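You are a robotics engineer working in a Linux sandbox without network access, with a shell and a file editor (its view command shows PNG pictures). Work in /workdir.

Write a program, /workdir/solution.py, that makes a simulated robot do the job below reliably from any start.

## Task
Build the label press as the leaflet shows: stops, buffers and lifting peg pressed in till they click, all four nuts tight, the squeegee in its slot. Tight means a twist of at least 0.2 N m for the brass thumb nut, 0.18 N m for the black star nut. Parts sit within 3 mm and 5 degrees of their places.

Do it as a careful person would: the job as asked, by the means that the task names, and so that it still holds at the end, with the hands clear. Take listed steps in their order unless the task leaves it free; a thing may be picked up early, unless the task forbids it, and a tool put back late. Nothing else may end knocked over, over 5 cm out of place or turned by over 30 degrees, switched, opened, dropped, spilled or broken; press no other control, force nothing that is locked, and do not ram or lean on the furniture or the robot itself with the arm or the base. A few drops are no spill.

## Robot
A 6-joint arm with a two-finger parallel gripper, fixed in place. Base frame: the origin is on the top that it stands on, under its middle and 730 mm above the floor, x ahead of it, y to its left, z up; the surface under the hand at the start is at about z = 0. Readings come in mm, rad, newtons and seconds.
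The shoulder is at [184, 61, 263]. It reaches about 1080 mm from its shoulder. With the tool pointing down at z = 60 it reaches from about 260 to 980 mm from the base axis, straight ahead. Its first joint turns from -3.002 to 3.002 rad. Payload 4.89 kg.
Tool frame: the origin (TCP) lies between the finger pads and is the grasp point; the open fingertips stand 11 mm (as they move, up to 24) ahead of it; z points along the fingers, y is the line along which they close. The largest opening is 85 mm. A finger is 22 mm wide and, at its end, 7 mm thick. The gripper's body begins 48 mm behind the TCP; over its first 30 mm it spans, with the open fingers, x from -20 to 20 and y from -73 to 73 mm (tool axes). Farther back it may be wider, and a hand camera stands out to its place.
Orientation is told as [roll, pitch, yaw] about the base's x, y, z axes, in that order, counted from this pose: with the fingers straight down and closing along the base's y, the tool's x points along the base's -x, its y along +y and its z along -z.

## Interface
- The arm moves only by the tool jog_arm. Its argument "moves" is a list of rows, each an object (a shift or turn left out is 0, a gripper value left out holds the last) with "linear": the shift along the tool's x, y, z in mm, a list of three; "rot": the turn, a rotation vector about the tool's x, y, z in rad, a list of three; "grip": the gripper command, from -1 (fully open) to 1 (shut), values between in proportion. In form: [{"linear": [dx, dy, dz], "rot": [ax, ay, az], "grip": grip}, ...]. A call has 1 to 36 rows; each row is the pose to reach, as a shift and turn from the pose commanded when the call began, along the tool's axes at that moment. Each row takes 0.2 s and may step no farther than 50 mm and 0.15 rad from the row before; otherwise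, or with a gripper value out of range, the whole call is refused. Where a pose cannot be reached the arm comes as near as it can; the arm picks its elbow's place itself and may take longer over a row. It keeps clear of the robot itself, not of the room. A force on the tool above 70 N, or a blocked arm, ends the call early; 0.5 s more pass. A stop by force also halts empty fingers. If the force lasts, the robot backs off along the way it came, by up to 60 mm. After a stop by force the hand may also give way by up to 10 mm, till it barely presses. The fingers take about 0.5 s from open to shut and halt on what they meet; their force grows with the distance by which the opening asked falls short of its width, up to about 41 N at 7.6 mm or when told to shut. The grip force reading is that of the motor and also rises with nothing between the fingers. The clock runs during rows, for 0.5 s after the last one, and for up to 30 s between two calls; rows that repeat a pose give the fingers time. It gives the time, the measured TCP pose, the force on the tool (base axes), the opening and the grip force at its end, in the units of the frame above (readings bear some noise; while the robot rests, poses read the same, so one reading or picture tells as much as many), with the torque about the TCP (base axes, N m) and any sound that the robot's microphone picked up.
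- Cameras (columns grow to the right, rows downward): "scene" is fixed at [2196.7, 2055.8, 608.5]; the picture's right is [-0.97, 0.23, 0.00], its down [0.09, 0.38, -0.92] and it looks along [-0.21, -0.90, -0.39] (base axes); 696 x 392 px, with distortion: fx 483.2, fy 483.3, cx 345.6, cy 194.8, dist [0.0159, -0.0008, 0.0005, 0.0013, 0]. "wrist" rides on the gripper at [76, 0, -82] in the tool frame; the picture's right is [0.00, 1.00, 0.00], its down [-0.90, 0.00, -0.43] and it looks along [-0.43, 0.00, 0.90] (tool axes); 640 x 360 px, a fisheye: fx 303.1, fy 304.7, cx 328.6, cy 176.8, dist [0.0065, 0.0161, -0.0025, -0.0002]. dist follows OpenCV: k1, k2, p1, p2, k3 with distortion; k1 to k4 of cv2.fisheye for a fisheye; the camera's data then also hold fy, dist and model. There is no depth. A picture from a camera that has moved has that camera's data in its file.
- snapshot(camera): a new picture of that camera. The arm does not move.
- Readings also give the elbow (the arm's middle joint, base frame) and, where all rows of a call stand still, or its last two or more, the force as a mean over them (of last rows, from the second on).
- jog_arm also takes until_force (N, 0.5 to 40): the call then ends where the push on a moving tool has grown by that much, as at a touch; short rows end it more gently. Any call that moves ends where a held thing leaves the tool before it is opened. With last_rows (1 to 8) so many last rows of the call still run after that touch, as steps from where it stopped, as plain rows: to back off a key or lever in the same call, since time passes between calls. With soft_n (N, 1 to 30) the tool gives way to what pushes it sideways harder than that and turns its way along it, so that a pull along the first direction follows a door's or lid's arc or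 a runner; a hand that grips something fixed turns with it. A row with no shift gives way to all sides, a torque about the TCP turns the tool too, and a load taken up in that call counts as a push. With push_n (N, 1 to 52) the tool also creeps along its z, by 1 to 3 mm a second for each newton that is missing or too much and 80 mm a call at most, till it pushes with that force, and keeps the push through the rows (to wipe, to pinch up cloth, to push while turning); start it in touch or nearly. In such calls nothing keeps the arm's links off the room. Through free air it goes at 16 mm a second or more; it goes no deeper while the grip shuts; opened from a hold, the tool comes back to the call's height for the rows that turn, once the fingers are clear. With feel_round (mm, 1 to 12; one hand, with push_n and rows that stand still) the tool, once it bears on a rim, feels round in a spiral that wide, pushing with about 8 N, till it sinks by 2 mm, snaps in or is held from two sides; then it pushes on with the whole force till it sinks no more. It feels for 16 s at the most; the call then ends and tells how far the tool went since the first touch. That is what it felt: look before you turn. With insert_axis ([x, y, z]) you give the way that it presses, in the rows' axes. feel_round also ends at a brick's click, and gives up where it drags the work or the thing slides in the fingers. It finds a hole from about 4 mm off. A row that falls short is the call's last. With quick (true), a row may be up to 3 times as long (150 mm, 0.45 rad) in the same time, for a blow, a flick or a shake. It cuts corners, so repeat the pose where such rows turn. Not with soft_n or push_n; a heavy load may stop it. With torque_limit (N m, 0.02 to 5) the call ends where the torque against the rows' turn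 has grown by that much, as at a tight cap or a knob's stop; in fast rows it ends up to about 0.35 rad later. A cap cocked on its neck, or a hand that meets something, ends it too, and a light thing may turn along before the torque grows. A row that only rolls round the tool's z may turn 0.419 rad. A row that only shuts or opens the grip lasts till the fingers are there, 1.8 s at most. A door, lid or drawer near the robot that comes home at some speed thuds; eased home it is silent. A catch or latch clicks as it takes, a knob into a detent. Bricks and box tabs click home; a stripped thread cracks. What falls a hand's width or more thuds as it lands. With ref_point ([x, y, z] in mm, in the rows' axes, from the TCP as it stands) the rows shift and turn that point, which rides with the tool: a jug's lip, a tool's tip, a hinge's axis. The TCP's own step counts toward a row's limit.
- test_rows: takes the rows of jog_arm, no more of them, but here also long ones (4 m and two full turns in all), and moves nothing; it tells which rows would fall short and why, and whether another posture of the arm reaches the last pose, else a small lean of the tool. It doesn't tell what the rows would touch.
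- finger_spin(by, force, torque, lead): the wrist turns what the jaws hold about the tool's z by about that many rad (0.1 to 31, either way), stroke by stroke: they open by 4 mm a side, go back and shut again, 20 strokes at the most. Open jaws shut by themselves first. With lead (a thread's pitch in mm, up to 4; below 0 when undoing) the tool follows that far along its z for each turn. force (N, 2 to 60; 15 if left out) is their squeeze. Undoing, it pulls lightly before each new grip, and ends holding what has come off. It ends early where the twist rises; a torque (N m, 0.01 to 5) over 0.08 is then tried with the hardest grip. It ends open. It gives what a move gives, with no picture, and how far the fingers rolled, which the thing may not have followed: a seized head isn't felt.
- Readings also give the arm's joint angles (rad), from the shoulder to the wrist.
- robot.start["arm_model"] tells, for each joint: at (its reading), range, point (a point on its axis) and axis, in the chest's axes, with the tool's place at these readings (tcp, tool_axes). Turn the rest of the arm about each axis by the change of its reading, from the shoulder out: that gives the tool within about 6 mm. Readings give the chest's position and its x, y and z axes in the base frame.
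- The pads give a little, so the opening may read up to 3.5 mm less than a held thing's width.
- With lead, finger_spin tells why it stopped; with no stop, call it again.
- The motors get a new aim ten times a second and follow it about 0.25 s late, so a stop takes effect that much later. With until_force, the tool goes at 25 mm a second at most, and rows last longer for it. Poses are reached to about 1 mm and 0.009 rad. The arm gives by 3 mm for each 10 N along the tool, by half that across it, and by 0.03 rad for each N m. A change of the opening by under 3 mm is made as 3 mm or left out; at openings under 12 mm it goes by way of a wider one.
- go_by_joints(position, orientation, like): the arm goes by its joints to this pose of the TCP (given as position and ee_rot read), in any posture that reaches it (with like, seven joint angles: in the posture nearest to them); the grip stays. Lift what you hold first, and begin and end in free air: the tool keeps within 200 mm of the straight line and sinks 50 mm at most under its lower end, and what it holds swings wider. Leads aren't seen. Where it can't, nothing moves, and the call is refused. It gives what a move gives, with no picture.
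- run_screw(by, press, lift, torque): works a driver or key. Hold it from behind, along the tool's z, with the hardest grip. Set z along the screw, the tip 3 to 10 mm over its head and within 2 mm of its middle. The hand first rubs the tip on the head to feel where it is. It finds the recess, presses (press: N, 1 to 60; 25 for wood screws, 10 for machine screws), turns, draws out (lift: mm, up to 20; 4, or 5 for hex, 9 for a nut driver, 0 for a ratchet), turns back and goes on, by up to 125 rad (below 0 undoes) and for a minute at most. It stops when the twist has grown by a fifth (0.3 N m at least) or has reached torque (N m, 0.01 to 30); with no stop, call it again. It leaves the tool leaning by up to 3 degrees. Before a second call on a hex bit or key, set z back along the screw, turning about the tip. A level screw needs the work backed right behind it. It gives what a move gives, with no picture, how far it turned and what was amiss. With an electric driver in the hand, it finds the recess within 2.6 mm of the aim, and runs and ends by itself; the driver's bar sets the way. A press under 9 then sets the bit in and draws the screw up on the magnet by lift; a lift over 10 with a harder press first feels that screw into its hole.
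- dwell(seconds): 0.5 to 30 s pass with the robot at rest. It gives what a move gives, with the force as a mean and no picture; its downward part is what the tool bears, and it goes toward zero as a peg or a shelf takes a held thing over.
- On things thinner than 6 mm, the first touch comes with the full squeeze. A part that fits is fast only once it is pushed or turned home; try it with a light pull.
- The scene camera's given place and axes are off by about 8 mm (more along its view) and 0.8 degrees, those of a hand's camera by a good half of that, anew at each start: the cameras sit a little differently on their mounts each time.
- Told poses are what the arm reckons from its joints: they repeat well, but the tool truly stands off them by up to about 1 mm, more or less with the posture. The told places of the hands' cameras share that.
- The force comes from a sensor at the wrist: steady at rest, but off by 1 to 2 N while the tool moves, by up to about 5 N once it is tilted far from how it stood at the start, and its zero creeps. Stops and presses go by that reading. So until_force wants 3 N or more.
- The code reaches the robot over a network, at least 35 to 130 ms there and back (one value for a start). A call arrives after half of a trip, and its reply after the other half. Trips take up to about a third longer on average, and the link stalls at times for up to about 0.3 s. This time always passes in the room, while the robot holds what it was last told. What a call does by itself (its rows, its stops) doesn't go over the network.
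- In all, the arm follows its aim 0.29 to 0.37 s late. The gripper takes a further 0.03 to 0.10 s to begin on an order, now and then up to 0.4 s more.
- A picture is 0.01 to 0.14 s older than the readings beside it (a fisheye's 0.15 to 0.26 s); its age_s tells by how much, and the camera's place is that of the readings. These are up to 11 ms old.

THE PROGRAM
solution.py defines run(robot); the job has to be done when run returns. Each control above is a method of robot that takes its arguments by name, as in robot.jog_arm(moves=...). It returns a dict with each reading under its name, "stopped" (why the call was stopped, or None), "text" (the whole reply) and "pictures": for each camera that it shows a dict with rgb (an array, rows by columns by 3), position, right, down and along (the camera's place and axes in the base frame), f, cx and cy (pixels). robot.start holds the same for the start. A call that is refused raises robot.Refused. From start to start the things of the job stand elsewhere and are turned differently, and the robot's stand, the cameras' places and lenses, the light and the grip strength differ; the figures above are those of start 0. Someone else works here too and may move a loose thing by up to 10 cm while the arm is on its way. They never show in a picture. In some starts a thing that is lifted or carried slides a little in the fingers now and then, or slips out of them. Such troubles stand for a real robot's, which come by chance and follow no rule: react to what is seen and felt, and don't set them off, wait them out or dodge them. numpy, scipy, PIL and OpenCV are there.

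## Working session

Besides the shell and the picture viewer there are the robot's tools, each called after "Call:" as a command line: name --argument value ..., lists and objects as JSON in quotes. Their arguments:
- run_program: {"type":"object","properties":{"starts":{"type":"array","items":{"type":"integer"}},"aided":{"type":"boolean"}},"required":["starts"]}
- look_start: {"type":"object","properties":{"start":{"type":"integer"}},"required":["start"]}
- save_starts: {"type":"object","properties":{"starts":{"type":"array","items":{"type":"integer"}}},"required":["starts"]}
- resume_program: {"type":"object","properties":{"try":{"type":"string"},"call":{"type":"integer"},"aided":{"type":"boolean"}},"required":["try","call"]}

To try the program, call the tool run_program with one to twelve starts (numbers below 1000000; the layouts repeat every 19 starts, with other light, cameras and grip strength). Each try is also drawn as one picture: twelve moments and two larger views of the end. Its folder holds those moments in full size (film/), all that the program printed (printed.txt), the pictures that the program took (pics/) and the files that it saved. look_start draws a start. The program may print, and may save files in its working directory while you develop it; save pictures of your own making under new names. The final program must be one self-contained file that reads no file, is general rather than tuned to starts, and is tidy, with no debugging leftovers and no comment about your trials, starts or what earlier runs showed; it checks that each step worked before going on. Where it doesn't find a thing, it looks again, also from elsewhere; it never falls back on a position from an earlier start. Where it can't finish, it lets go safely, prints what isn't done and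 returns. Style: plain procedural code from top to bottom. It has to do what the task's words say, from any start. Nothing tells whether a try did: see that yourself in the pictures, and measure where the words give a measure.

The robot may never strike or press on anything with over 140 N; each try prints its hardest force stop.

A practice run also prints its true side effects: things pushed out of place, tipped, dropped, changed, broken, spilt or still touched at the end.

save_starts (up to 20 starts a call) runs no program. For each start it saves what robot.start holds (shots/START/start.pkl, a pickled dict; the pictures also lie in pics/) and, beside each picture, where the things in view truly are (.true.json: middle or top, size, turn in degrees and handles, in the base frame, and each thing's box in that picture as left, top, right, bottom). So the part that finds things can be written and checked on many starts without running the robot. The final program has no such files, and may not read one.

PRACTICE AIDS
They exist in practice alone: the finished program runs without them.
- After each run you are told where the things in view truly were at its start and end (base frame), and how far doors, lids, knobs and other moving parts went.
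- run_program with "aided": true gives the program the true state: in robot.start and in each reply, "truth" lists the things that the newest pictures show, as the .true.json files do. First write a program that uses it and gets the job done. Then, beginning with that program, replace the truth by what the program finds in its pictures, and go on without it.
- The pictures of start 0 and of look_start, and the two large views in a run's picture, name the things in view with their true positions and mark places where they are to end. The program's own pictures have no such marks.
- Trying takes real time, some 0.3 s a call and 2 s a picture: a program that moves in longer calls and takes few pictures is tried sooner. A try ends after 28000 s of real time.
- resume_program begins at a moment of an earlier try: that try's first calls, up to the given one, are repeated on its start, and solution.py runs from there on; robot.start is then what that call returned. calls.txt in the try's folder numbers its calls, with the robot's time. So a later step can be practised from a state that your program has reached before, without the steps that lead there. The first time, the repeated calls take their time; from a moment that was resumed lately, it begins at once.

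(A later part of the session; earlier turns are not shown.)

```bash
cd /workdir; ls; ls runs | tail -20; wc -l src/*.py; cat runs/064_start249/log.txt | cut -c1-220 | head -200
```

```text
__pycache__
build.py
dev
pics
runs
shots
solution.py
src
src_bak1
src_bak2
src_bak3
src_bak4
src_bak5
start0
060_start207
060_start208
060_start209
060_start210
060_start211
061_start210
061_start211
062_start213
062_start214
062_start218
062_start221
062_start228
062_start230
063_start212
063_start215
063_start216
063_start217
063_start226
063_start249
064_start249
  169 src/a_geo.py
  117 src/b_kinds.py
  166 src/c_eye.py
  269 src/d_find.py
  102 src/e_arm.py
   77 src/f_move.py
  159 src/g_world.py
  233 src/h_plan.py
  366 src/i_job.py
   13 src/z_dev.py
 1671 total
[ 360s c151 p36]    stopped jog_arm stopped in row 3: the force on the tool changed by as much as was asked; the commanded pose now lies on the row's line, as far along as the tool got [438.2, -372.4, 58.8] [-0.5, -0.2, 
[ 360s c151 p36]     press [0. 0. 0.] [ 438.2 -372.4   58.8] False
[ 362s c152 p36]     press [-0.3 -0.2  3.7] [ 438.2 -372.5   58.6] False
[ 364s c153 p36]     press [-1.7  2.2 10.4] [ 438.4 -372.6   58.5] False
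[ 366s c154 p36]     press [ 0.4  1.7 15.8] [ 438.4 -372.6   58.4] False
[ 368s c155 p36]     press [-0.4  2.1 19.9] [ 438.4 -372.6   58.4] False
[ 370s c156 p36]     press [-0.6  2.5 22.2] [ 438.5 -372.6   58.3] False
[ 372s c157 p36]     press [-1.4  3.7 27.4] [ 438.5 -372.7   58.3] False
[ 374s c158 p36]     press [-2.   2.3 31. ] [ 438.6 -372.5   58.2] False
[ 375s c159 p36]     press [-0.3  4.1 37.9] [ 438.6 -372.5   58.2] False
[ 377s c160 p36]     press [-0.3  1.1 39.9] [ 438.6 -372.4   58.1] False
[ 379s c161 p36]     press [-1.2  2.9 46.9] [ 438.6 -372.4   58.1] False
[ 381s c162 p36]     press [-2.2  1.3 51.6] [ 438.6 -372.3   58.1] False
[ 385s c164 p36]   MISHAP the stop did not click
[ 391s c170 p38]    refit base 3 [-0.1  -0.75 -0.34] [0.01 0.33 2.09] 0.86
[ 395s c174 p40]    measure stop [ 0.72 -1.49 -1.3 ] [10.08  0.1  -0.01] 0.61 0.66 0.87
[ 400s c178 p40]    stopped jog_arm stopped in row 6: the force on the tool changed by as much as was asked; the commanded pose now lies on the row's line, as far along as the tool got [438.7, -373.9, 59.0] [-0.3, -0.4, 
[ 400s c178 p40]     press [0. 0. 0.] [ 438.7 -373.9   59. ] False
[ 402s c179 p40]     press [-0.3  1.2  4.4] [ 438.8 -373.9   58.8] False
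[ 404s c180 p40]     press [-1.1  1.4  8.2] [ 438.8 -373.9   58.6] False
[ 406s c181 p40]     press [-2.2  1.5 14.4] [ 439.  -373.9   58.5] False
[ 409s c182 p40]     press [-1.2  2.3 19.3] [ 438.8 -373.7   58.2] False
[ 411s c183 p40]     press [-0.9  3.8 24. ] [ 438.8 -373.7   58.2] False
[ 413s c184 p40]     press [-1.3  3.9 26.5] [ 438.8 -373.7   58.1] False
[ 415s c185 p40]     press [-2.5  3.3 33. ] [ 438.8 -373.6   58. ] False
[ 417s c186 p40]     press [-3.4  2.1 38.2] [ 438.8 -373.6   57.9] False
[ 419s c187 p40]     press [-1.   2.4 41.9] [ 438.7 -373.6   57.9] False
[ 421s c188 p40]     press [-1.5  3.3 46.8] [ 438.7 -373.6   57.8] False
[ 423s c189 p40]     press [-2.6  2.3 53.1] [ 438.7 -373.5   57.8] False
[ 428s c191 p40]   MISHAP the stop did not click
[ 434s c197 p42]    refit base 3 [ 0.08 -0.01  0.21] [-0.08  0.58 -0.56] 0.86
[ 439s c201 p44]    measure stop [-0.66 -0.07 -1.56] [ 4.94 -5.8  -0.1 ] 0.58 0.63 0.86
[ 441s c201 p44]   plan stop [ 437.7 -373.7   27.6] yaw 179 tilt 1 score 0.62 sh 0.66 ('goal', np.float64(13.7), np.float64(-0.0))
[ 448s c205 p45]    measure stop [ 0.71  1.43 -0.  ] [-0.75  1.    0.18] 0.52 0.58 0.81
[ 451s c207 p45]    pick short -0.14 [0.1, 0.0, 0.4]
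[ 452s c208 p45]    gap 13.6 13.7 [-0.2, -0.2, 0.6]
[ 459s c212 p46]    refit base 3 [-0.46  0.09  0.05] [0.38 0.18 1.56] 0.82
[ 459s c212 p46]    slid [ 0.13 -0.34 -1.81] 0.31 0.64
[ 459s c212 p46]    measure stop [-0.01  0.07 -0.  ] [0.2  0.17 0.07] 0.64 0.68 0.9
[ 463s c214 p46]    stopped jog_arm stopped in row 5: the force on the tool changed by as much as was asked; the commanded pose now lies on the row's line, as far along as the tool got [437.4, -351.4, 43.9] [-0.2, -0.2, 
[ 463s c214 p46]    fit_in 0 (0, 0) left 7.69 depth -0.7 [-0.2, -0.2, 0.2] [-0.04, 0.0, 0.01]
[ 491s c215 p46]    stopped jog_arm stopped in row 2: the force on the tool passed its limit at 70 N (the readings are from after the stop); the commanded pose is now the measured one [437.0, -352.8, 41.1] [0.7, -0.5, -0
[ 491s c215 p46]    felt [ 0.22 -1.86  4.89] [0.7, -0.5, -0.1]
[ 494s c218 p47]    refit base 3 [ 0.05  0.09 -0.05] [ 0.32 -0.54 -0.74] 0.83
[ 494s c218 p47]    measure stop [-0.05  0.    0.19] [ 0.32  0.28 -0.  ] 0.14 0.24 0.34
[ 494s c218 p47]    measure stop [-0.06 -0.03  1.49] [-30.95  -2.54  -0.11] 0.23 0.33 0.47
[ 494s c218 p47]   MISHAP the stop is not where it was put
[ 501s c224 p49]    refit base 3 [ 0.51 -0.13 -0.08] [-0.35  0.12 -1.15] 0.83
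[ 506s c228 p51]    measure stop [-0.92  0.45  0.8 ] [-10.42 -15.19   0.14] 0.51 0.56 0.82
[ 536s c240 p57]   board fittings board [ 440.8 -138.2    4.5] yaw 0 tilt 0 score 0.89 sh 0.00
[ 555s c244 p57]    stopped jog_arm stopped in row 3: the force on the tool changed by as much as was asked; the commanded pose now lies on the row's line, as far along as the tool got [437.0, -371.8, 59.3] [-0.4, -0.7, 
[ 555s c244 p57]     press [0. 0. 0.] [ 437.  -371.8   59.3] False
[ 557s c245 p57]     press [-0.2  0.3  2.9] [ 437.1 -372.    59.1] False
[ 559s c246 p57]     press [-1.2  2.2  9.1] [ 437.2 -372.1   58.9] False
[ 561s c247 p57]     press [ 0.4  1.  13.9] [ 437.1 -372.1   58.9] False
[ 563s c248 p57]     press [-2.8  2.1 19.2] [ 437.3 -372.1   58.8] False
[ 565s c249 p57]     press [-1.   2.3 23.2] [ 437.1 -372.1   58.7] False
[ 567s c250 p57]     press [-1.8  2.5 29.4] [ 437.1 -372.    58.7] False
[ 569s c251 p57]     press [-2.2  2.8 32.3] [ 437.2 -372.    58.7] False
[ 571s c252 p57]     press [-0.3  1.5 38.9] [ 437.1 -371.6   58.6] False
[ 574s c253 p57]     press [-0.1  0.6 39.1] [ 437.1 -371.6   58.6] False
[ 576s c254 p57]     press [-1.6  3.5 45.8] [ 437.1 -371.6   58.6] False
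[ 578s c255 p57]     press [-2.3  4.5 51.3] [ 437.1 -371.6   58.5] False
[ 583s c257 p57]   MISHAP the stop did not click
[ 589s c263 p59]    refit base 3 [-0.07 -0.06 -0.08] [-0.2   0.42  0.13] 0.83
[ 597s c267 p61]    measure stop [ 0.27 -2.57 -1.62] [18.09  2.16  0.19] 0.5 0.55 0.84
[ 601s c271 p61]    stopped jog_arm stopped in row 5: the force on the tool changed by as much as was asked; the commanded pose now lies on the row's line, as far along as the tool got [437.4, -374.4, 59.2] [0.8, -0.9, 1
[ 601s c271 p61]     press [0. 0. 0.] [ 437.4 -374.4   59.2] False
[ 603s c272 p61]     press [-0.6  0.6  4.9] [ 437.5 -374.6   59. ] False
[ 605s c273 p61]     press [-1.6 -1.1  7.8] [ 437.6 -374.6   58.9] False
[ 607s c274 p61]     press [-0.1  3.9 15. ] [ 437.3 -374.7   58.9] False
[ 609s c275 p61]     press [-0.5  1.8 18.8] [ 437.5 -374.7   58.8] False
[ 611s c276 p61]     press [-1.1  3.2 21.8] [ 437.5 -374.7   58.8] False
[ 614s c277 p61]     press [-2.6  2.1 30.1] [ 437.4 -374.7   58.7] False
[ 616s c278 p61]     press [-3.3  3.5 31.9] [ 437.4 -374.8   58.7] False
[ 619s c279 p61]     press [-0.7  0.5 35.6] [ 437.4 -374.3   58.6] False
[ 621s c280 p61]     press [-1.3  2.5 40.7] [ 437.4 -374.3   58.6] False
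[ 623s c281 p61]     press [-1.9  2.6 43.7] [ 437.4 -374.3   58.6] False
[ 626s c282 p61]     press [-2.8  1.7 50.5] [ 437.4 -374.3   58.5] False
[ 631s c284 p61]   MISHAP the stop did not click
[ 638s c290 p63]    refit base 3 [-0.01  0.02  0.19] [0.31 0.34 1.6 ] 0.86
[ 645s c294 p65]    measure stop [-0.61 -0.32 -1.73] [3.89 8.47 0.1 ] 0.52 0.57 0.85
[ 646s c294 p65]   plan stop [ 436.7 -374.    27.6] yaw 92 tilt 1 score 0.62 sh 0.66 ('goal', np.float64(13.7), np.float64(-0.0))
[ 650s c298 p66]    measure stop [ 0.84  1.55 -0.01] [-1.08 -0.84 -0.22] 0.38 0.43 0.79
[ 652s c300 p66]    pick short -0.19 [0.0, -0.5, 0.2]
[ 654s c301 p66]    gap 13.9 13.7 [-0.2, -0.7, 0.5]
[ 660s c305 p67]    refit base 3 [-0.39  0.27  0.07] [ 0.1  -0.41  0.2 ] 0.82
[ 660s c305 p67]    slid [ 0.13 -0.4  -1.92] 0.35 0.69
[ 660s c305 p67]    measure stop [ 0.06 -0.   -0.  ] [ 0.3  -0.02  0.01] 0.63 0.66 0.9
[ 664s c307 p67]    stopped jog_arm stopped in row 4: the force on the tool changed by as much as was asked; the commanded pose now lies on the row's line, as far along as the tool got [440.2, -351.5, 43.7] [0.0, 0.3, -0
[ 664s c307 p67]    fit_in 0 (0, 0) left 7.44 depth -0.7 [0.0, 0.3, -0.2] [-0.14, -0.03, 0.03]
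[ 685s c308 p67]    stopped jog_arm stopped in row 2: the force on the tool passed its limit at 70 N (the readings are from after the stop); the commanded pose is now the measured one [441.7, -353.4, 41.3] [0.2, -0.2, -1
[ 685s c308 p67]    felt [ 1.3  -2.44  5.04] [0.2, -0.2, -1.3]
[ 688s c311 p68]    refit base 3 [-0.02  0.2   0.08] [ 0.43 -0.5  -1.31] 0.81
[ 688s c311 p68]    measure stop [ 0.02 -0.05  1.03] [-0.95  0.3   0.  ] 0.14 0.26 0.27
[ 688s c311 p68]    measure stop [ 0.5  -0.09  1.48] [-29.81 122.64  -0.64] 0.28 0.4 0.49
[ 688s c311 p68]   MISHAP the stop is not where it was put
[ 695s c317 p70]    refit base 3 [ 0.23 -0.41 -0.24] [-0.16  0.63  0.16] 0.84
[ 699s c321 p72]    measure stop [1.37 0.57 0.47] [-14.36   9.42  -0.13] 0.53 0.59 0.81
[ 704s c325 p72]    stopped jog_arm stopped in row 3: the force on the tool changed by as much as was asked; the commanded pose now lies on the row's line, as far along as the tool got [439.8, -371.6, 59.0] [0.0, -0.3, 0
[ 704s c325 p72]     press [0. 0. 0.] [ 439.8 -371.6   59. ] False
[ 706s c326 p72]     press [-0.8  0.9  4.2] [ 439.8 -371.7   58.8] False
[ 707s c327 p72]     press [-1.8 -0.1  9.2] [ 439.8 -371.6   58.7] False
[ 709s c328 p72]     press [ 0.2  1.  13.4] [ 439.7 -371.6   58.6] False
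[ 711s c329 p72]     press [-0.3  2.7 19.3] [ 439.7 -371.6   58.6] False
[ 712s c330 p72]     press [-1.3  3.9 24.3] [ 439.7 -371.6   58.5] False
[ 714s c331 p72]     press [-2.4  2.7 29.1] [ 439.7 -371.5   58.5] False
[ 715s c332 p72]     press [-3.1  4.  34.2] [ 439.7 -371.5   58.4] False
[ 717s c333 p72]     press [-1.3  2.3 38.7] [ 439.7 -371.4   58.4] False
[ 718s c334 p72]     press [-1.6  3.3 43.7] [ 439.6 -371.4   58.3] False
[ 720s c335 p72]     press [-2.3  3.8 46. ] [ 439.6 -371.4   58.3] False
[ 721s c336 p72]     press [-2.8  2.3 51.1] [ 439.6 -371.3   58.3] False
[ 726s c338 p72]   MISHAP the stop did not click
[ 731s c344 p74]    refit base 3 [ 0.28 -0.05 -0.12] [-0.27  0.33  0.38] 0.83
[ 735s c348 p76]    measure stop [-0.11 -2.08 -0.84] [21.3   0.36 -0.27] 0.56 0.6 0.89
[ 765s c360 p82]   board fittings board [ 440.9 -138.     4.5] yaw 0 tilt 0 score 0.89 sh 0.00
[ 767s c360 p82]   plan stop [ 439.3 -373.3   28.4] yaw 83 tilt 1 score 0.62 sh 0.66 ('goal', np.float64(13.7), np.float64(-0.0))
[ 783s c364 p83]    measure stop [ 0.7   1.23 -0.01] [-0.94 -1.64 -0.  ] 0.38 0.43 0.79
[ 786s c366 p83]    pick short 0.09 [-0.5, -0.9, 0.3]
[ 788s c367 p83]    gap 13.6 13.7 [-1.3, -0.9, 0.7]
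[ 793s c371 p84]    refit base 3 [-0.6   0.26  0.31] [ 0.   -0.18  1.09] 0.79
[ 793s c371 p84]    measure stop [ 0.18  0.82 -0.01] [-0.1   0.04 -0.  ] 0.28 0.31 0.77
[ 796s c373 p84]    stopped jog_arm stopped in row 4: the force on the tool changed by as much as was asked; the commanded pose now lies on the row's line, as far along as the tool got [439.2, -363.4, 49.6] [-0.2, -0.7, 
[ 796s c373 p84]    fit_in 0 (0, 0) left 8.45 depth -0.7 [-0.2, -0.7, 1.6] [0.06, -0.06, 0.0]
[ 814s c374 p84]    felt [0.48 2.88 6.95] [3.7, -0.5, 7.8]
[ 816s c376 p85]    refit base 3 [0.14 0.03 0.02] [ 0.38 -0.31 -0.44] 0.79
[ 816s c376 p85]    measure stop [ 0.13 -0.54  0.01] [-0.1  0.   0. ] 0.21 0.25 0.69
[ 818s c378 p85]    stopped jog_arm stopped in row 5: the force on the tool changed by as much as was asked; the commanded pose now lies on the row's line, as far along as the tool got [438.7, -363.0, 47.4] [0.2, -0.6, 0
[ 818s c378 p85]    fit_in 1 (0, 0) left 6.25 depth -0.7 [0.2, -0.6, 0.8] [0.08, 0.02, 0.03]
[ 823s c379 p85]    stopped jog_arm stopped in row 2: it sank and bears again, or is held from two sides; the commanded pose is now the measured one [438.7, -361.9, 47.0] [0.0, -0.3, -0.2]
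[ 823s c379 p85]    felt [-0.38  1.44  5.85] [0.0, -0.3, -0.2]
[ 827s c382 p85]    stopped jog_arm stopped in row 5: the force on the tool changed by as much as was asked; the commanded pose now lies on the row's line, as far along as the tool got [439.7, -362.8, 46.9] [0.2, -0.1, 0
[ 827s c382 p85]    fit_in 2 [1. 0.] left 5.75 depth -0.7 [0.2, -0.1, 0.5] [0.02, 0.01, 0.01]
[ 830s c385 p85]    stopped jog_arm stopped in row 4: the force on the tool changed by as much as was asked; the commanded pose now lies on the row's line, as far along as the tool got [439.9, -362.1, 47.4] [0.1, -0.2, 0
[ 830s c385 p85]    fit_in 3 [0.5  0.87] left 6.25 depth -0.7 [0.1, -0.2, 0.7] [-0.02, 0.0, 0.01]
[ 833s c388 p85]    stopped jog_arm stopped in row 5: the force on the tool changed by as much as was asked; the commanded pose now lies on the row's line, as far along as the tool got [438.7, -362.7, 47.0] [0.2, -0.2, 1
[ 833s c388 p85]    fit_in 4 [-0.5   0.87] left 5.85 depth -0.7 [0.2, -0.2, 1.3] [-0.02, 0.02, 0.03]
[ 837s c391 p85]    stopped jog_arm stopped in row 5: the force on the tool changed by as much as was asked; the commanded pose now lies on the row's line, as far along as the tool got [437.7, -362.7, 47.0] [-0.2, 0.6, 0
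[ 837s c391 p85]    fit_in 5 [-1.  0.] left 5.85 depth -0.7 [-0.2, 0.6, 0.3] [-0.06, -0.06, 0.02]
[ 840s c394 p85]    stopped jog_arm stopped in row 3: the force on the tool changed by as much as was asked; the commanded pose now lies on the row's line, as far along as the tool got [438.6, -364.6, 50.6] [-0.5, -0.1, 
[ 840s c394 p85]    fit_in 6 [-0.5  -0.87] left 9.45 depth -0.7 [-0.5, -0.1, 0.3] [-0.03, -0.06, -0.01]
[ 843s c397 p85]    stopped jog_arm stopped in row 3: the force on the tool changed by as much as was asked; the commanded pose now lies on the row's line, as far along as the tool got [439.8, -364.1, 50.4] [0.0, -0.5, 0
[ 843s c397 p85]    fit_in 7 [ 0.5  -0.87] left 9.25 depth -0.7 [0.0, -0.5, 0.5] [0.05, -0.01, 0.02]
[ 846s c400 p85]    stopped jog_arm stopped in row 5: the force on the tool changed by as much as was asked; the commanded pose now lies on the row's line, as far along as the tool got [440.8, -363.1, 47.9] [0.0, -0.5, 0
[ 846s c400 p85]    fit_in 8 [2. 0.] left 6.75 depth -0.7 [0.0, -0.5, 0.4] [0.02, 0.01, 0.01]
[ 850s c403 p85]    stopped jog_arm stopped in row 5: the force on the tool changed by as much as was asked; the commanded pose now lies on the row's line, as far along as the tool got [440.6, -362.7, 47.8] [-0.7, 0.6, 1
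[ 850s c403 p85]    fit_in 9 [1.62 1.18] left 6.65 depth -0.7 [-0.7, 0.6, 1.1] [-0.08, -0.04, 0.01]
[ 854s c406 p85]    stopped jog_arm stopped in row 5: the force on the tool changed by as much as was asked; the commanded pose now lies on the row's line, as far along as the tool got [439.5, -361.4, 47.3] [0.0, -0.1, 0
[ 854s c406 p85]    fit_in 10 [0.62 1.9 ] left 6.15 depth -0.7 [0.0, -0.1, 0.6] [-0.04, -0.02, 0.02]
[ 858s c409 p85]    stopped jog_arm stopped in row 5: the force on the tool changed by as much as was asked; the commanded pose now lies on the row's line, as far along as the tool got [438.7, -361.3, 47.3] [-0.3, -0.3, 
[ 858s c409 p85]    fit_in 11 [-0.62  1.9 ] left 6.15 depth -0.7 [-0.3, -0.3, 0.7] [-0.01, -0.09, 0.03]
[ 862s c412 p85]    stopped jog_arm stopped in row 5: the force on the tool changed by as much as was asked; the commanded pose now lies on the row's line, as far along as the tool got [437.5, -361.9, 47.1] [-0.3, -0.4, 
[ 862s c412 p85]    fit_in 12 [-1.62  1.18] left 5.95 depth -0.7 [-0.3, -0.4, 0.8] [0.05, -0.05, 0.01]
[ 866s c415 p85]    stopped jog_arm stopped in row 5: the force on the tool changed by as much as was asked; the commanded pose now lies on the row's line, as far along as the tool got [437.8, -362.8, 46.9] [0.0, -0.2, 1
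[ 866s c415 p85]    fit_in 13 [-2.  0.] left 5.75 depth -0.7 [0.0, -0.2, 1.1] [-0.02, -0.03, 0.03]
[ 870s c418 p85]    stopped jog_arm stopped in row 3: the force on the tool changed by as much as was asked; the commanded pose now lies on the row's line, as far along as the tool got [437.7, -364.8, 50.4] [-0.4, 0.4, 0
[ 870s c418 p85]    fit_in 14 [-1.62 -1.18] left 9.25 depth -0.7 [-0.4, 0.4, 0.8] [-0.06, -0.08, 0.01]
[ 873s c421 p85]    stopped jog_arm stopped in row 4: the force on the tool changed by as much as was asked; the commanded pose now lies on the row's line, as far along as the tool got [438.3, -365.8, 50.6] [-0.3, 0.4, 1
[ 873s c421 p85]    fit_in 15 [-0.62 -1.9 ] left 9.45 depth -0.7 [-0.3, 0.4, 1.0] [-0.05, -0.06, 0.01]
[ 877s c424 p85]    stopped jog_arm stopped in row 3: the force on the tool changed by as much as was asked; the commanded pose now lies on the row's line, as far along as the tool got [439.2, -365.4, 50.3] [-0.8, 0.0, 0
[ 877s c424 p85]    fit_in 16 [ 0.62 -1.9 ] left 9.15 depth -0.7 [-0.8, 0.0, 0.0] [-0.03, -0.13, 0.02]
[ 880s c427 p85]    stopped jog_arm stopped in row 3: the force on the tool changed by as much as was asked; the commanded pose now lies on the row's line, as far along as the tool got [440.7, -364.6, 50.1] [0.1, -0.1, 0
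[ 880s c427 p85]    fit_in 17 [ 1.62 -1.18] left 8.95 depth -0.7 [0.1, -0.1, 0.3] [0.01, 0.03, 0.01]
[ 882s c428 p85]   MISHAP the stop does not go in
[ 896s c439 p87]    refit base 3 [ 0.47 -0.36 -0.33] [-0.63  0.82 -1.08] 0.83
[ 901s c443 p89]    measure stop [-1.13 -1.99 -1.83] [12.51 -7.77 -0.26] 0.59 0.63 0.88
[ 908s c447 p89]    stopped jog_arm stopped in row 6: the force on the tool changed by as much as was asked; the commanded pose now lies on the row's line, as far along as the tool got [439.4, -373.5, 58.8] [0.2, -0.2, 0
[ 908s c447 p89]     press [0. 0. 0.] [ 439.4 -373.5   58.8] False
[ 910s c448 p89]     press [-1.   0.8  4.6] [ 439.5 -373.6   58.7] False
[ 911s c449 p89]     press [1.  2.  9.5] [ 439.4 -373.6   58.5] False
[ 912s c450 p89]     press [-2.7  3.2 14.8] [ 439.4 -373.6   58.4] False
[ 914s c451 p89]     press [-0.7  2.3 19.1] [ 439.4 -373.6   58.4] False
[ 916s c452 p89]     press [-1.4  3.2 21.9] [ 439.4 -373.6   58.3] False
[ 917s c453 p89]     press [-2.   1.9 26.4] [ 439.4 -373.5   58.3] False
[ 919s c454 p89]     press [-2.9  2.9 31.6] [ 439.2 -373.6   58.3] False
[ 920s c455 p89]     press [-1.4  4.2 36.4] [ 439.2 -373.6   58.3] False
[ 922s c456 p89]     press [-1.5  2.7 40.8] [ 439.2 -373.5   58.3] False
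[ 923s c457 p89]     press [-2.5  3.9 46. ] [ 439.2 -373.5   58.2] False
[ 925s c458 p89]     press [ 0.3  2.  50.4] [ 439.1 -373.4   58.2] False
[ 928s c460 p89]   MISHAP the stop did not click
[ 934s c466 p91]    refit base 3 [-0.21  0.06  0.04] [ 0.07 -0.04  1.11] 0.85
[ 939s c470 p93]    measure stop [ 0.07 -0.04 -1.46] [ 6.42 -8.07 -0.22] 0.58 0.63 0.85
[ 946s c474 p93]    stopped jog_arm stopped in row 6: the force on the tool changed by as much as was asked; the commanded pose now lies on the row's line, as far along as the tool got [438.8, -373.3, 58.9] [-0.3, -0.4, 
[ 946s c474 p93]     press [0. 0. 0.] [ 438.8 -373.3   58.9] False
[ 948s c475 p93]     press [-0.6  1.4  4.1] [ 438.8 -373.3   58.7] False
[ 949s c476 p93]     press [-1.6  2.9  9.5] [ 438.8 -373.3   58.6] False
[ 950s c477 p93]     press [-2.4  3.7 14.8] [ 438.8 -373.4   58.5] False
[ 952s c478 p93]     press [-0.7  2.5 18.9] [ 438.7 -373.3   58.4] False
[ 953s c479 p93]     press [-0.7  2.9 22.1] [ 438.4 -373.5   58.3] False
[ 955s c480 p93]     press [-1.3  1.3 26.2] [ 438.4 -373.4   58.3] False
[ 957s c481 p93]     press [-2.3  2.5 31.4] [ 438.4 -373.4   58.2] False
[ 958s c482 p93]     press [ 0.3  3.7 35.8] [ 438.4 -373.6   58.2] False
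[ 960s c483 p93]     press [-0.6  2.2 40.7] [ 438.4 -373.5   58.1] False
[ 961s c484 p93]     press [-1.2  3.2 45.9] [ 438.4 -373.5   58.1] False
[ 963s c485 p93]     press [-2.2  1.7 50.3] [ 438.4 -373.4   58. ] False
[ 967s c487 p93]   MISHAP the stop did not click
[ 973s c493 p95]    refit base 3 [ 0.1  -0.02  0.2 ] [ 0.25  0.04 -0.6 ] 0.85
[ 980s c497 p97]    measure stop [-0.06 -0.04 -1.4 ] [ 6.1  13.42  0.48] 0.44 0.48 0.85
[ 981s c497 p97]   plan stop [ 438.6 -373.9   27.4] yaw -90 tilt 2 score 0.62 sh 0.66 ('goal', np.float64(13.7), np.float64(-0.0))
[ 984s c501 p98]    measure stop [ 0.43  1.2  -0.01] [-0.49 -1.9  -1.  ] 0.47 0.51 0.84
```

```bash
cd /workdir; cat src/i_job.py
```

```text
from h_plan import *
# ---------------------------------------------------------------- handling a part

# The slack and the reaches with which a held part is measured: where it was gripped, or wherever it may have slid.
KEPT = (1, 1, 0.15, 0.006, 0.01, 0.006), (4, 2.5, 1.5)
SLID = (5, 1, 5, 0.02, 0.2, 0.02), (14, 9, 6, 4, 2.5, 1.5)


def measure(part, views, slack, reaches=(6, 4, 2.5, 1.5), axes=np.eye(3), least=SURE):
    """Correct a part's pose by some views; tells whether it is where it was."""
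    seen = judge(views, part['kind'], part['pose'], slack, reaches, near(scenery(part), middle(part), 160), axes)
    note('   measure', part['kind'], seen['pose'][:3, 3] - part['pose'][:3, 3], turn_of(seen['pose'] @ inv(part['pose'])) * 1000, seen['score'], seen['share'], seen['contrast'])  # dev
    is_there = (seen['score'] > least or seen['contrast'] > max(0.55, 1.7 * least)
                or PARTS[part['kind']][1] == 'light' and seen['share'] > 0.55)
    if is_there:
        part['pose'] = seen['pose']
    return is_there


def lower(T, force=5.0):
    """Go gently to T or till the hand meets something; tells how far it stayed above T."""
    go(T, pace=2, rest=1, until_force=force)
    return tool()[2, 3] - T[2, 3]


def rise(height):
    go(over_grip(tool(), height), pace=15, rest=1)


def is_held(plan):
    return -4.5 < state['reading']['finger_gap'] - plan['width'] < 2


def take(part, plan):
    """Grip a part where a last look shows it."""
    def pick(height):
        return over_grip(part['pose'] @ plan['grip'], height)

    part['pose'] = part['pose'] @ plan['spin']
    set_gap(plan['width'] + OPENING)
    travel(pick(plan['above'] + 30))
    if not measure(part, [look()], (3, 3, 0.3, 0.02, 0.02, 0.08)):
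        raise Mishap(f"the {part['kind']} is not where it was")
    go(pick(plan['above'] + 3), pace=15, rest=0, until_force=10)
    short = lower(pick(plan['rise']), 6)
    note('   pick short', short, state['reading']['contact_force'])  # dev
    if short > 2.5:
        state['margin'] += 3
        raise Mishap(f"the fingers did not get down beside the {part['kind']}")
    if short > 0.8:
        rise(0.8)
    set_gap(0)
    note('   gap', state['reading']['finger_gap'], plan['width'], state['reading']['contact_force'])  # dev
    if not is_held(plan):
        raise Mishap(f"the fingers did not get the {part['kind']}")
    state.update(margin=0, vain_presses=0)
    state['held'] = {'part': part, 'hold': inv(tool()) @ part['pose'], 'from': tool(), **plan}


def held_points():
    return corners(moved(SHAPES[state['held']['part']['kind']], state['held']['hold']))


def follow_hand():
    """Bring the held part's pose up to date."""
    held = state['held']
    held['part']['pose'] = tool() @ held['hold']
    if not is_held(held):
        raise Mishap(f"the {held['part']['kind']} slipped out of the fingers")


def aim(group, host):
    """Measure the held part and what it goes on in one view; tells how far the part has slid in the fingers."""
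    held, view = state['held'], look()
    part, axes = held['part'], tool()[:3, :3]
    follow_hand()
    if not refit([view], group, host):
        raise Mishap(f"the {group[0]['kind']} is not where it was")
    expected = middle(part)
    others = near(scenery(part), expected, 160)
    kept, slid = (judge([view], part['kind'], part['pose'], *limits, others, axes) for limits in (KEPT, SLID))
    if slid['share'] > kept['share'] + 0.28:
        note('   slid', slid['pose'][:3, 3] - part['pose'][:3, 3], kept['share'], slid['share'])  # dev
        part['pose'] = slid['pose']
    if not measure(part, [view], *KEPT, axes, 0.2):
        raise Mishap(f"the {part['kind']} has shifted in the fingers")
    held['hold'] = inv(tool()) @ part['pose']
    return size(middle(part) - expected)


def correct_depth(error):
    """Take it that the held part is higher than was thought, on the line along which the camera saw it."""
    held = state['held']
    sight = unit(middle(held['part']) - apply(tool(), MOUNT[:3, 3]))
    held['hold'] = inv(tool()) @ shifted(held['part']['pose'], error * sight / min(sight[2], -0.5))


def fit_in(group, host):
    """Carry the held part to its place on a host that is one of a group, and lower it in."""
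    held = state['held']
    kind, on_host = held['part']['kind'], inv(host['pose']) @ held['place'] @ held['turn']
    entry, allowance = ENTRY[kind]
    depth = entry - 2.2 if kind in NUTS else held['lift']
    deep_enough = entry - 3 if kind in PEGS else max(depth + 1.2, allowance + 0.5)
    depth += 0.2 if held['lift'] > 0.2 and kind not in NUTS else -0.7

    def over(height, aside=(0, 0)):
        return shifted(host['pose'] @ on_host @ inv(held['hold']), (*aside, height))

    def left():
        return tool()[2, 3] - over(0)[2, 3]

    def sink(aside, height):
        go(over(entry + 2, aside), pace=6, until_force=10)
        lower(over(height, aside))
        follow_hand()

    travel(over(entry + 14), held_points())
    if kind in NUTS:  # A nut goes only a little way onto its stud, so the stud's tip is felt first.
        aim(group, host)
        sink(3 * tool()[:2, 1], entry - 5)
        note('   stud felt', left() - entry, state['reading']['contact_force'])  # dev
        if abs(entry + 0.5 - left()) > 0.7:
            correct_depth(entry + 0.5 - left())
        rise(14)
    rings = [radius * np.array([np.cos(angle), np.sin(angle)])
             for radius, count in ((1, 6), (2, 10)) for angle in np.arange(count) * 2 * np.pi / count]
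    for attempt, aside in enumerate([(0, 0)] * 2 + rings):
        if attempt < 2:
            aim(group, host)
        sink(aside, depth)
        note('   fit_in', attempt, aside, 'left', left(), 'depth', depth, state['reading']['contact_force'], state['reading']['moment'])  # dev
        if host['kind'] == 'screen' and left() < entry + 1:  # The lifting peg fits too tightly to slide in.
            push_down(32, over(depth + 0.5 if depth > 0 else -4)[2, 3])
        elif kind in PEGS and deep_enough < left() < entry + 1 and attempt < 2:
            call('jog_arm', moves=[{}] * 2, push_n=8, feel_round=3, insert_axis=(-tool()[2, :3]).tolist())
            note('   felt', tool()[:3, 3] - over(0)[:3, 3], state['reading']['contact_force'])  # dev
        follow_hand()
        if left() < deep_enough + (4 if attempt and kind not in ROUND else 0):
            if kind in NUTS and aim(group, host) > 1.1:
                raise Mishap(f'the {kind} has slid in the fingers and may not be on its stud')
            return
        if left() > entry + 8:
            raise Mishap(f'something is in the way of the {kind}')
        if left() > entry + 1:
            correct_depth(entry - left())
        rise(max(entry - left(), 0) + (2 if attempt else 14))
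    raise Mishap(f'the {kind} does not go in')


def set_down(T):
    """Carry the held part to where the tool is at T, and lower it till it rests; tells how far it stayed above."""
    travel(shifted(T, 22 * Z), held_points())
    short = lower(T, 4)
    follow_hand()
    return short


def let_go():
    held, state['held'] = state['held'], None
    set_gap(held['width'] + OPENING)
    rise(45)


def tighten(nut):
    """Spin the held nut down its stud till it is tight."""
    start = tool()[2, 3]
    for _ in range(6):
        stopped = call('finger_spin', by=31, lead=PITCH[nut['kind']], torque=0.3)
        note('   spin', tool()[2, 3] - start, str(stopped)[:60])  # dev
        if stopped:
            break
    nut['pose'] = shifted(nut['pose'], (tool()[2, 3] - start) * Z)
    nut['tight'] = 'torque asked' in (stopped or '')


def touch(part):
    """Put the shut fingertips on the top of a part."""
    points = corners(shape_of(part))
    spot = np.r_[middle(part)[:2], points[:, 2].max()]
    poses = np.array([hand_pose(spot, yaw, lean) @ pose(-fingertip(0) * Z)
                      for yaw, lean in grid(np.arange(24) * np.pi / 12, (0, 0.25))])
    cost, _ = crowding(poses, np.zeros(len(poses)), height_maps(scenery(part, *things('leaflet'))), 2)
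    cost += 0.1 * size(poses[:, :3, 0] - tool()[:3, 0])
    T = next((poses[j] for j in np.argsort(cost) if np.isfinite(cost[j]) and route(tool(), shifted(poses[j], 8 * Z))), None)
    if T is None:
        raise Mishap(f"the fingertips cannot get at the {part['kind']}")
    set_gap(0)
    travel(shifted(T, 8 * Z))
    lower(shifted(T, -8 * Z), 4)


def push_down(limit, floor=0.0):
    """Push till there is a click, the force passes a limit or the tool is down at a floor; it gives way sideways
    so as not to cock a peg."""
    at_rest = np.array(state['reading']['contact_force'])
    for _ in range(18):
        force = state['reading']['contact_force'] - at_rest
        note('    press', force, tool()[:3, 3], state['clicked'])  # dev
        if state['clicked'] or force[2] > limit or tool()[2, 3] < floor or go(shifted(tool(), (*0.15 * force[:2], -2))):
            break
    go(shifted(tool(), 0.27 * max(state['reading']['contact_force'][2] - at_rest[2], 0) * Z), pace=4)


def press_in(peg):
    """Press a peg that stands in its hole till it clicks."""
    touch(peg)
    push_down(50)
    felt_top = apply(tool(), fingertip(0) * Z)[2]
    rise(45)
    if not state['clicked']:
        state['vain_presses'] += 1
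        peg['pose'] = shifted(peg['pose'], (felt_top - corners(shape_of(peg))[:, 2].max()) * Z)
        raise Mishap(f"the {peg['kind']} did not click")


def nudge(part):
    """Draw a part with the fingertips, for as long as they stay on it, to where it can be gripped."""
    shift = plan_nudge(part)
    touch(part)
    start, count = tool()[:3, 3], int(np.ceil(size(shift) / 12))
    note('   nudge', shift, state['reading']['contact_force'], tool()[:3, 3])  # dev
    for _ in range(count):
        if go(shifted(tool(), shift / count), pace=2, rest=0, push_n=8) or tool()[2, 3] < start[2] - 4:
            break
    note('   nudged', state['reading']['contact_force'], tool()[:3, 3])  # dev
    spot = middle(part) + tool()[:3, 3] - start
    rise(30)
    state['margin'] = 0
    forget([part])
    search(part['kind'], spot)


# ---------------------------------------------------------------- the job

def is_at(part, goal):
    """Whether a part is at its place; a peg or a nut may still have to go down."""
    kind = part['kind']
    off = inv(goal) @ part['pose']
    turn = size(swing(Z, off[:3, 2])) if kind in ROUND else min(size(turn_of(off @ alike)) for alike in symmetries(kind))
    shift = off[:3, 3] if kind in ROUND else apply(inv(goal), middle(part)) - middle({'kind': kind, 'pose': np.eye(4)})
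    return size(shift[:2]) < 2.8 and -4 < shift[2] < (9 if kind in ROUND else 4) and turn < (0.2 if kind in ROUND else 0.08)


def advance(part, host, place):
    """Take a part one move nearer to its place on its host."""
    kind, goal = part['kind'], host['pose'] @ pose(place)
    plan = plan_way(part, goal, 2) or plan_way(part, goal, 2, firmly=False)
    note('  plan', describe(part), plan and ('goal' if plan['place'] is goal else plan['place'][:3, 3], plan['width'], plan['lift']))  # dev
    if plan is None:
        return nudge(part)
    is_on_stud, is_in_hole = kind in NUTS and is_at(part, goal), kind in PEGS and plan['place'][2, 2] > 0.9
    take(part, plan)
    if plan['place'] is goal:
        if not is_on_stud:
            fit_in(press_so_far(), host)
        if kind in NUTS:
            tighten(part)
    elif is_in_hole:
        fit_in(things('fittings board'), things('fittings board')[0])
    elif set_down(shifted(plan['place'] @ plan['turn'] @ inv(state['held']['hold']), plan['lift'] * Z)) > 5:
        state['margin'] += 3
        raise Mishap(f'something is in the way of the {kind}')
    let_go()
    view = look()
    if plan['place'] is goal:
        refit([view], press_so_far())
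    part['pose'] = (host['pose'] @ pose(place) if plan['place'] is goal else plan['place']) @ plan['turn']
    if not (measure(part, [view], (0.6, 0.6, 3, 0.02, 0.02, 0.02) if plan['place'] is goal else (3, 3, 0.3, 0.02, 0.02, 0.1))
            or is_in_hole and measure(part, [view], (0.6, 0.6, 4, 0.1, 0.1, 0.02), (12, 8, 5, 3, 2, 1.5), least=0.5)):
        raise Mishap(f'the {kind} is not where it was put')


def recover(part, attempt):
    """Put back what the hand holds and look where things are, from other sides and more widely as attempts mount up."""
    held, yaw = state.get('held'), (0, 1.6, -1.6)[attempt // 2 % 3]
    if held and is_held(held):
        set_down(held['from'])
    if held:
        part['pose'] = tool() @ held['hold']
        let_go()
    else:
        set_gap(state['reading']['finger_gap'] + 4)
    check_fixture(press_so_far())
    reach = span_of(part['kind']) + 45
    views = look_over(middle(part), (reach, reach), max(2.3 * reach, 175), yaw)
    if not measure(part, views, (2, 2, 2, 0.05, 0.05, 0.05), least=0.45):
        search(part['kind'], middle(part), views)
    if state['margin'] or attempt % 4 == 3:
        survey_board(next(name for name in BOARDS if part['kind'] in BOARDS[name][0]), yaw)


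def do_step(kind, host_kind, place):
    """Bring a part to its place and make it fast there; tells whether that was done."""
    host = next(thing for thing in press_so_far() if thing['kind'] == host_kind)
    part, upset = {'kind': kind, 'pose': pose((*BENCH[0], 0))}, False
    state.update(clicked=False, vain_presses=0)

    def promise(thing):
        is_in_the_way = size(middle(thing) - goal[:3, 3]) < 70
        return 9 * is_at(thing, goal) + 4 * is_in_the_way + thing['pose'][2, 2] + thing['score']

    for attempt in range(16):
        try:
            if upset or not loose(kind):
                recover(part, attempt)
            upset, goal = False, host['pose'] @ pose(place)
            if not loose(kind):
                return False
            part = max(loose(kind), key=promise)
            is_jammed = state['vain_presses'] > 1
            if not is_at(part, goal) or is_jammed or kind in NUTS and not part.get('tight'):
                advance(part, host, place)
                continue
            if kind in PEGS and not state['clicked']:
                press_in(part)
            if kind in PEGS + HINGED:
                part['pose'] = goal
            elif kind not in NUTS:
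                part['pose'] = shifted(part['pose'], (middle({'kind': kind, 'pose': goal}) - middle(part)) * Z)
            part['built'] = True
            return True
        except Mishap as mishap:
            print(f'{kind}: {mishap}')
            note('  MISHAP', mishap)  # dev
            upset = True
    return False


def centre_hinge():
    """Slide what turns with the hinge to the middle of its play."""
    base, strip = things('base')[0], things('strip')[0]
    for _ in range(3):
        off = np.mean([apply(inv(base['pose']), middle(thing))[1] for thing in things('hinge bar', 'screen')])
        note('  hinge off', [apply(inv(base['pose']), middle(thing))[:2] for thing in things('hinge bar', 'screen')])  # dev
        plan = abs(off) > 1.2 and plan_move(strip, plan_picks(strip), strip['pose'], 0.6)
        if not plan:
            return
        take(strip, plan)
        go(shifted(tool(), -off * base['pose'][:3, 1]), pace=1)
        let_go()
        refit([look()], press_so_far())


def run(robot):
    state.update(robot=robot, reading=robot.start, things=[])
    done = 0
    try:
        survey()
        for step in STEPS:
            note('STEP', done, step); save(done)  # dev
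            if not do_step(*step):
                break
            done += 1
        else:
            centre_hinge()
    except Mishap as mishap:
        print(mishap)
    if state.get('held'):
        lower(shifted(tool(), -tool()[2, 3] * Z))
        let_go()
    set_gap(state['reading']['finger_gap'] + OPENING)
    go(raised(tool(), height=150), pace=20)
    for thing in press_so_far(): note('final', thing['kind'], apply(inv(things('base')[0]['pose']), thing['pose'][:3, 3]))  # dev
    print('The press is built.' if done == len(STEPS) else 'Not done: ' + ', '.join(step[0] for step in STEPS[done:]))
    note('END', done)  # dev
```

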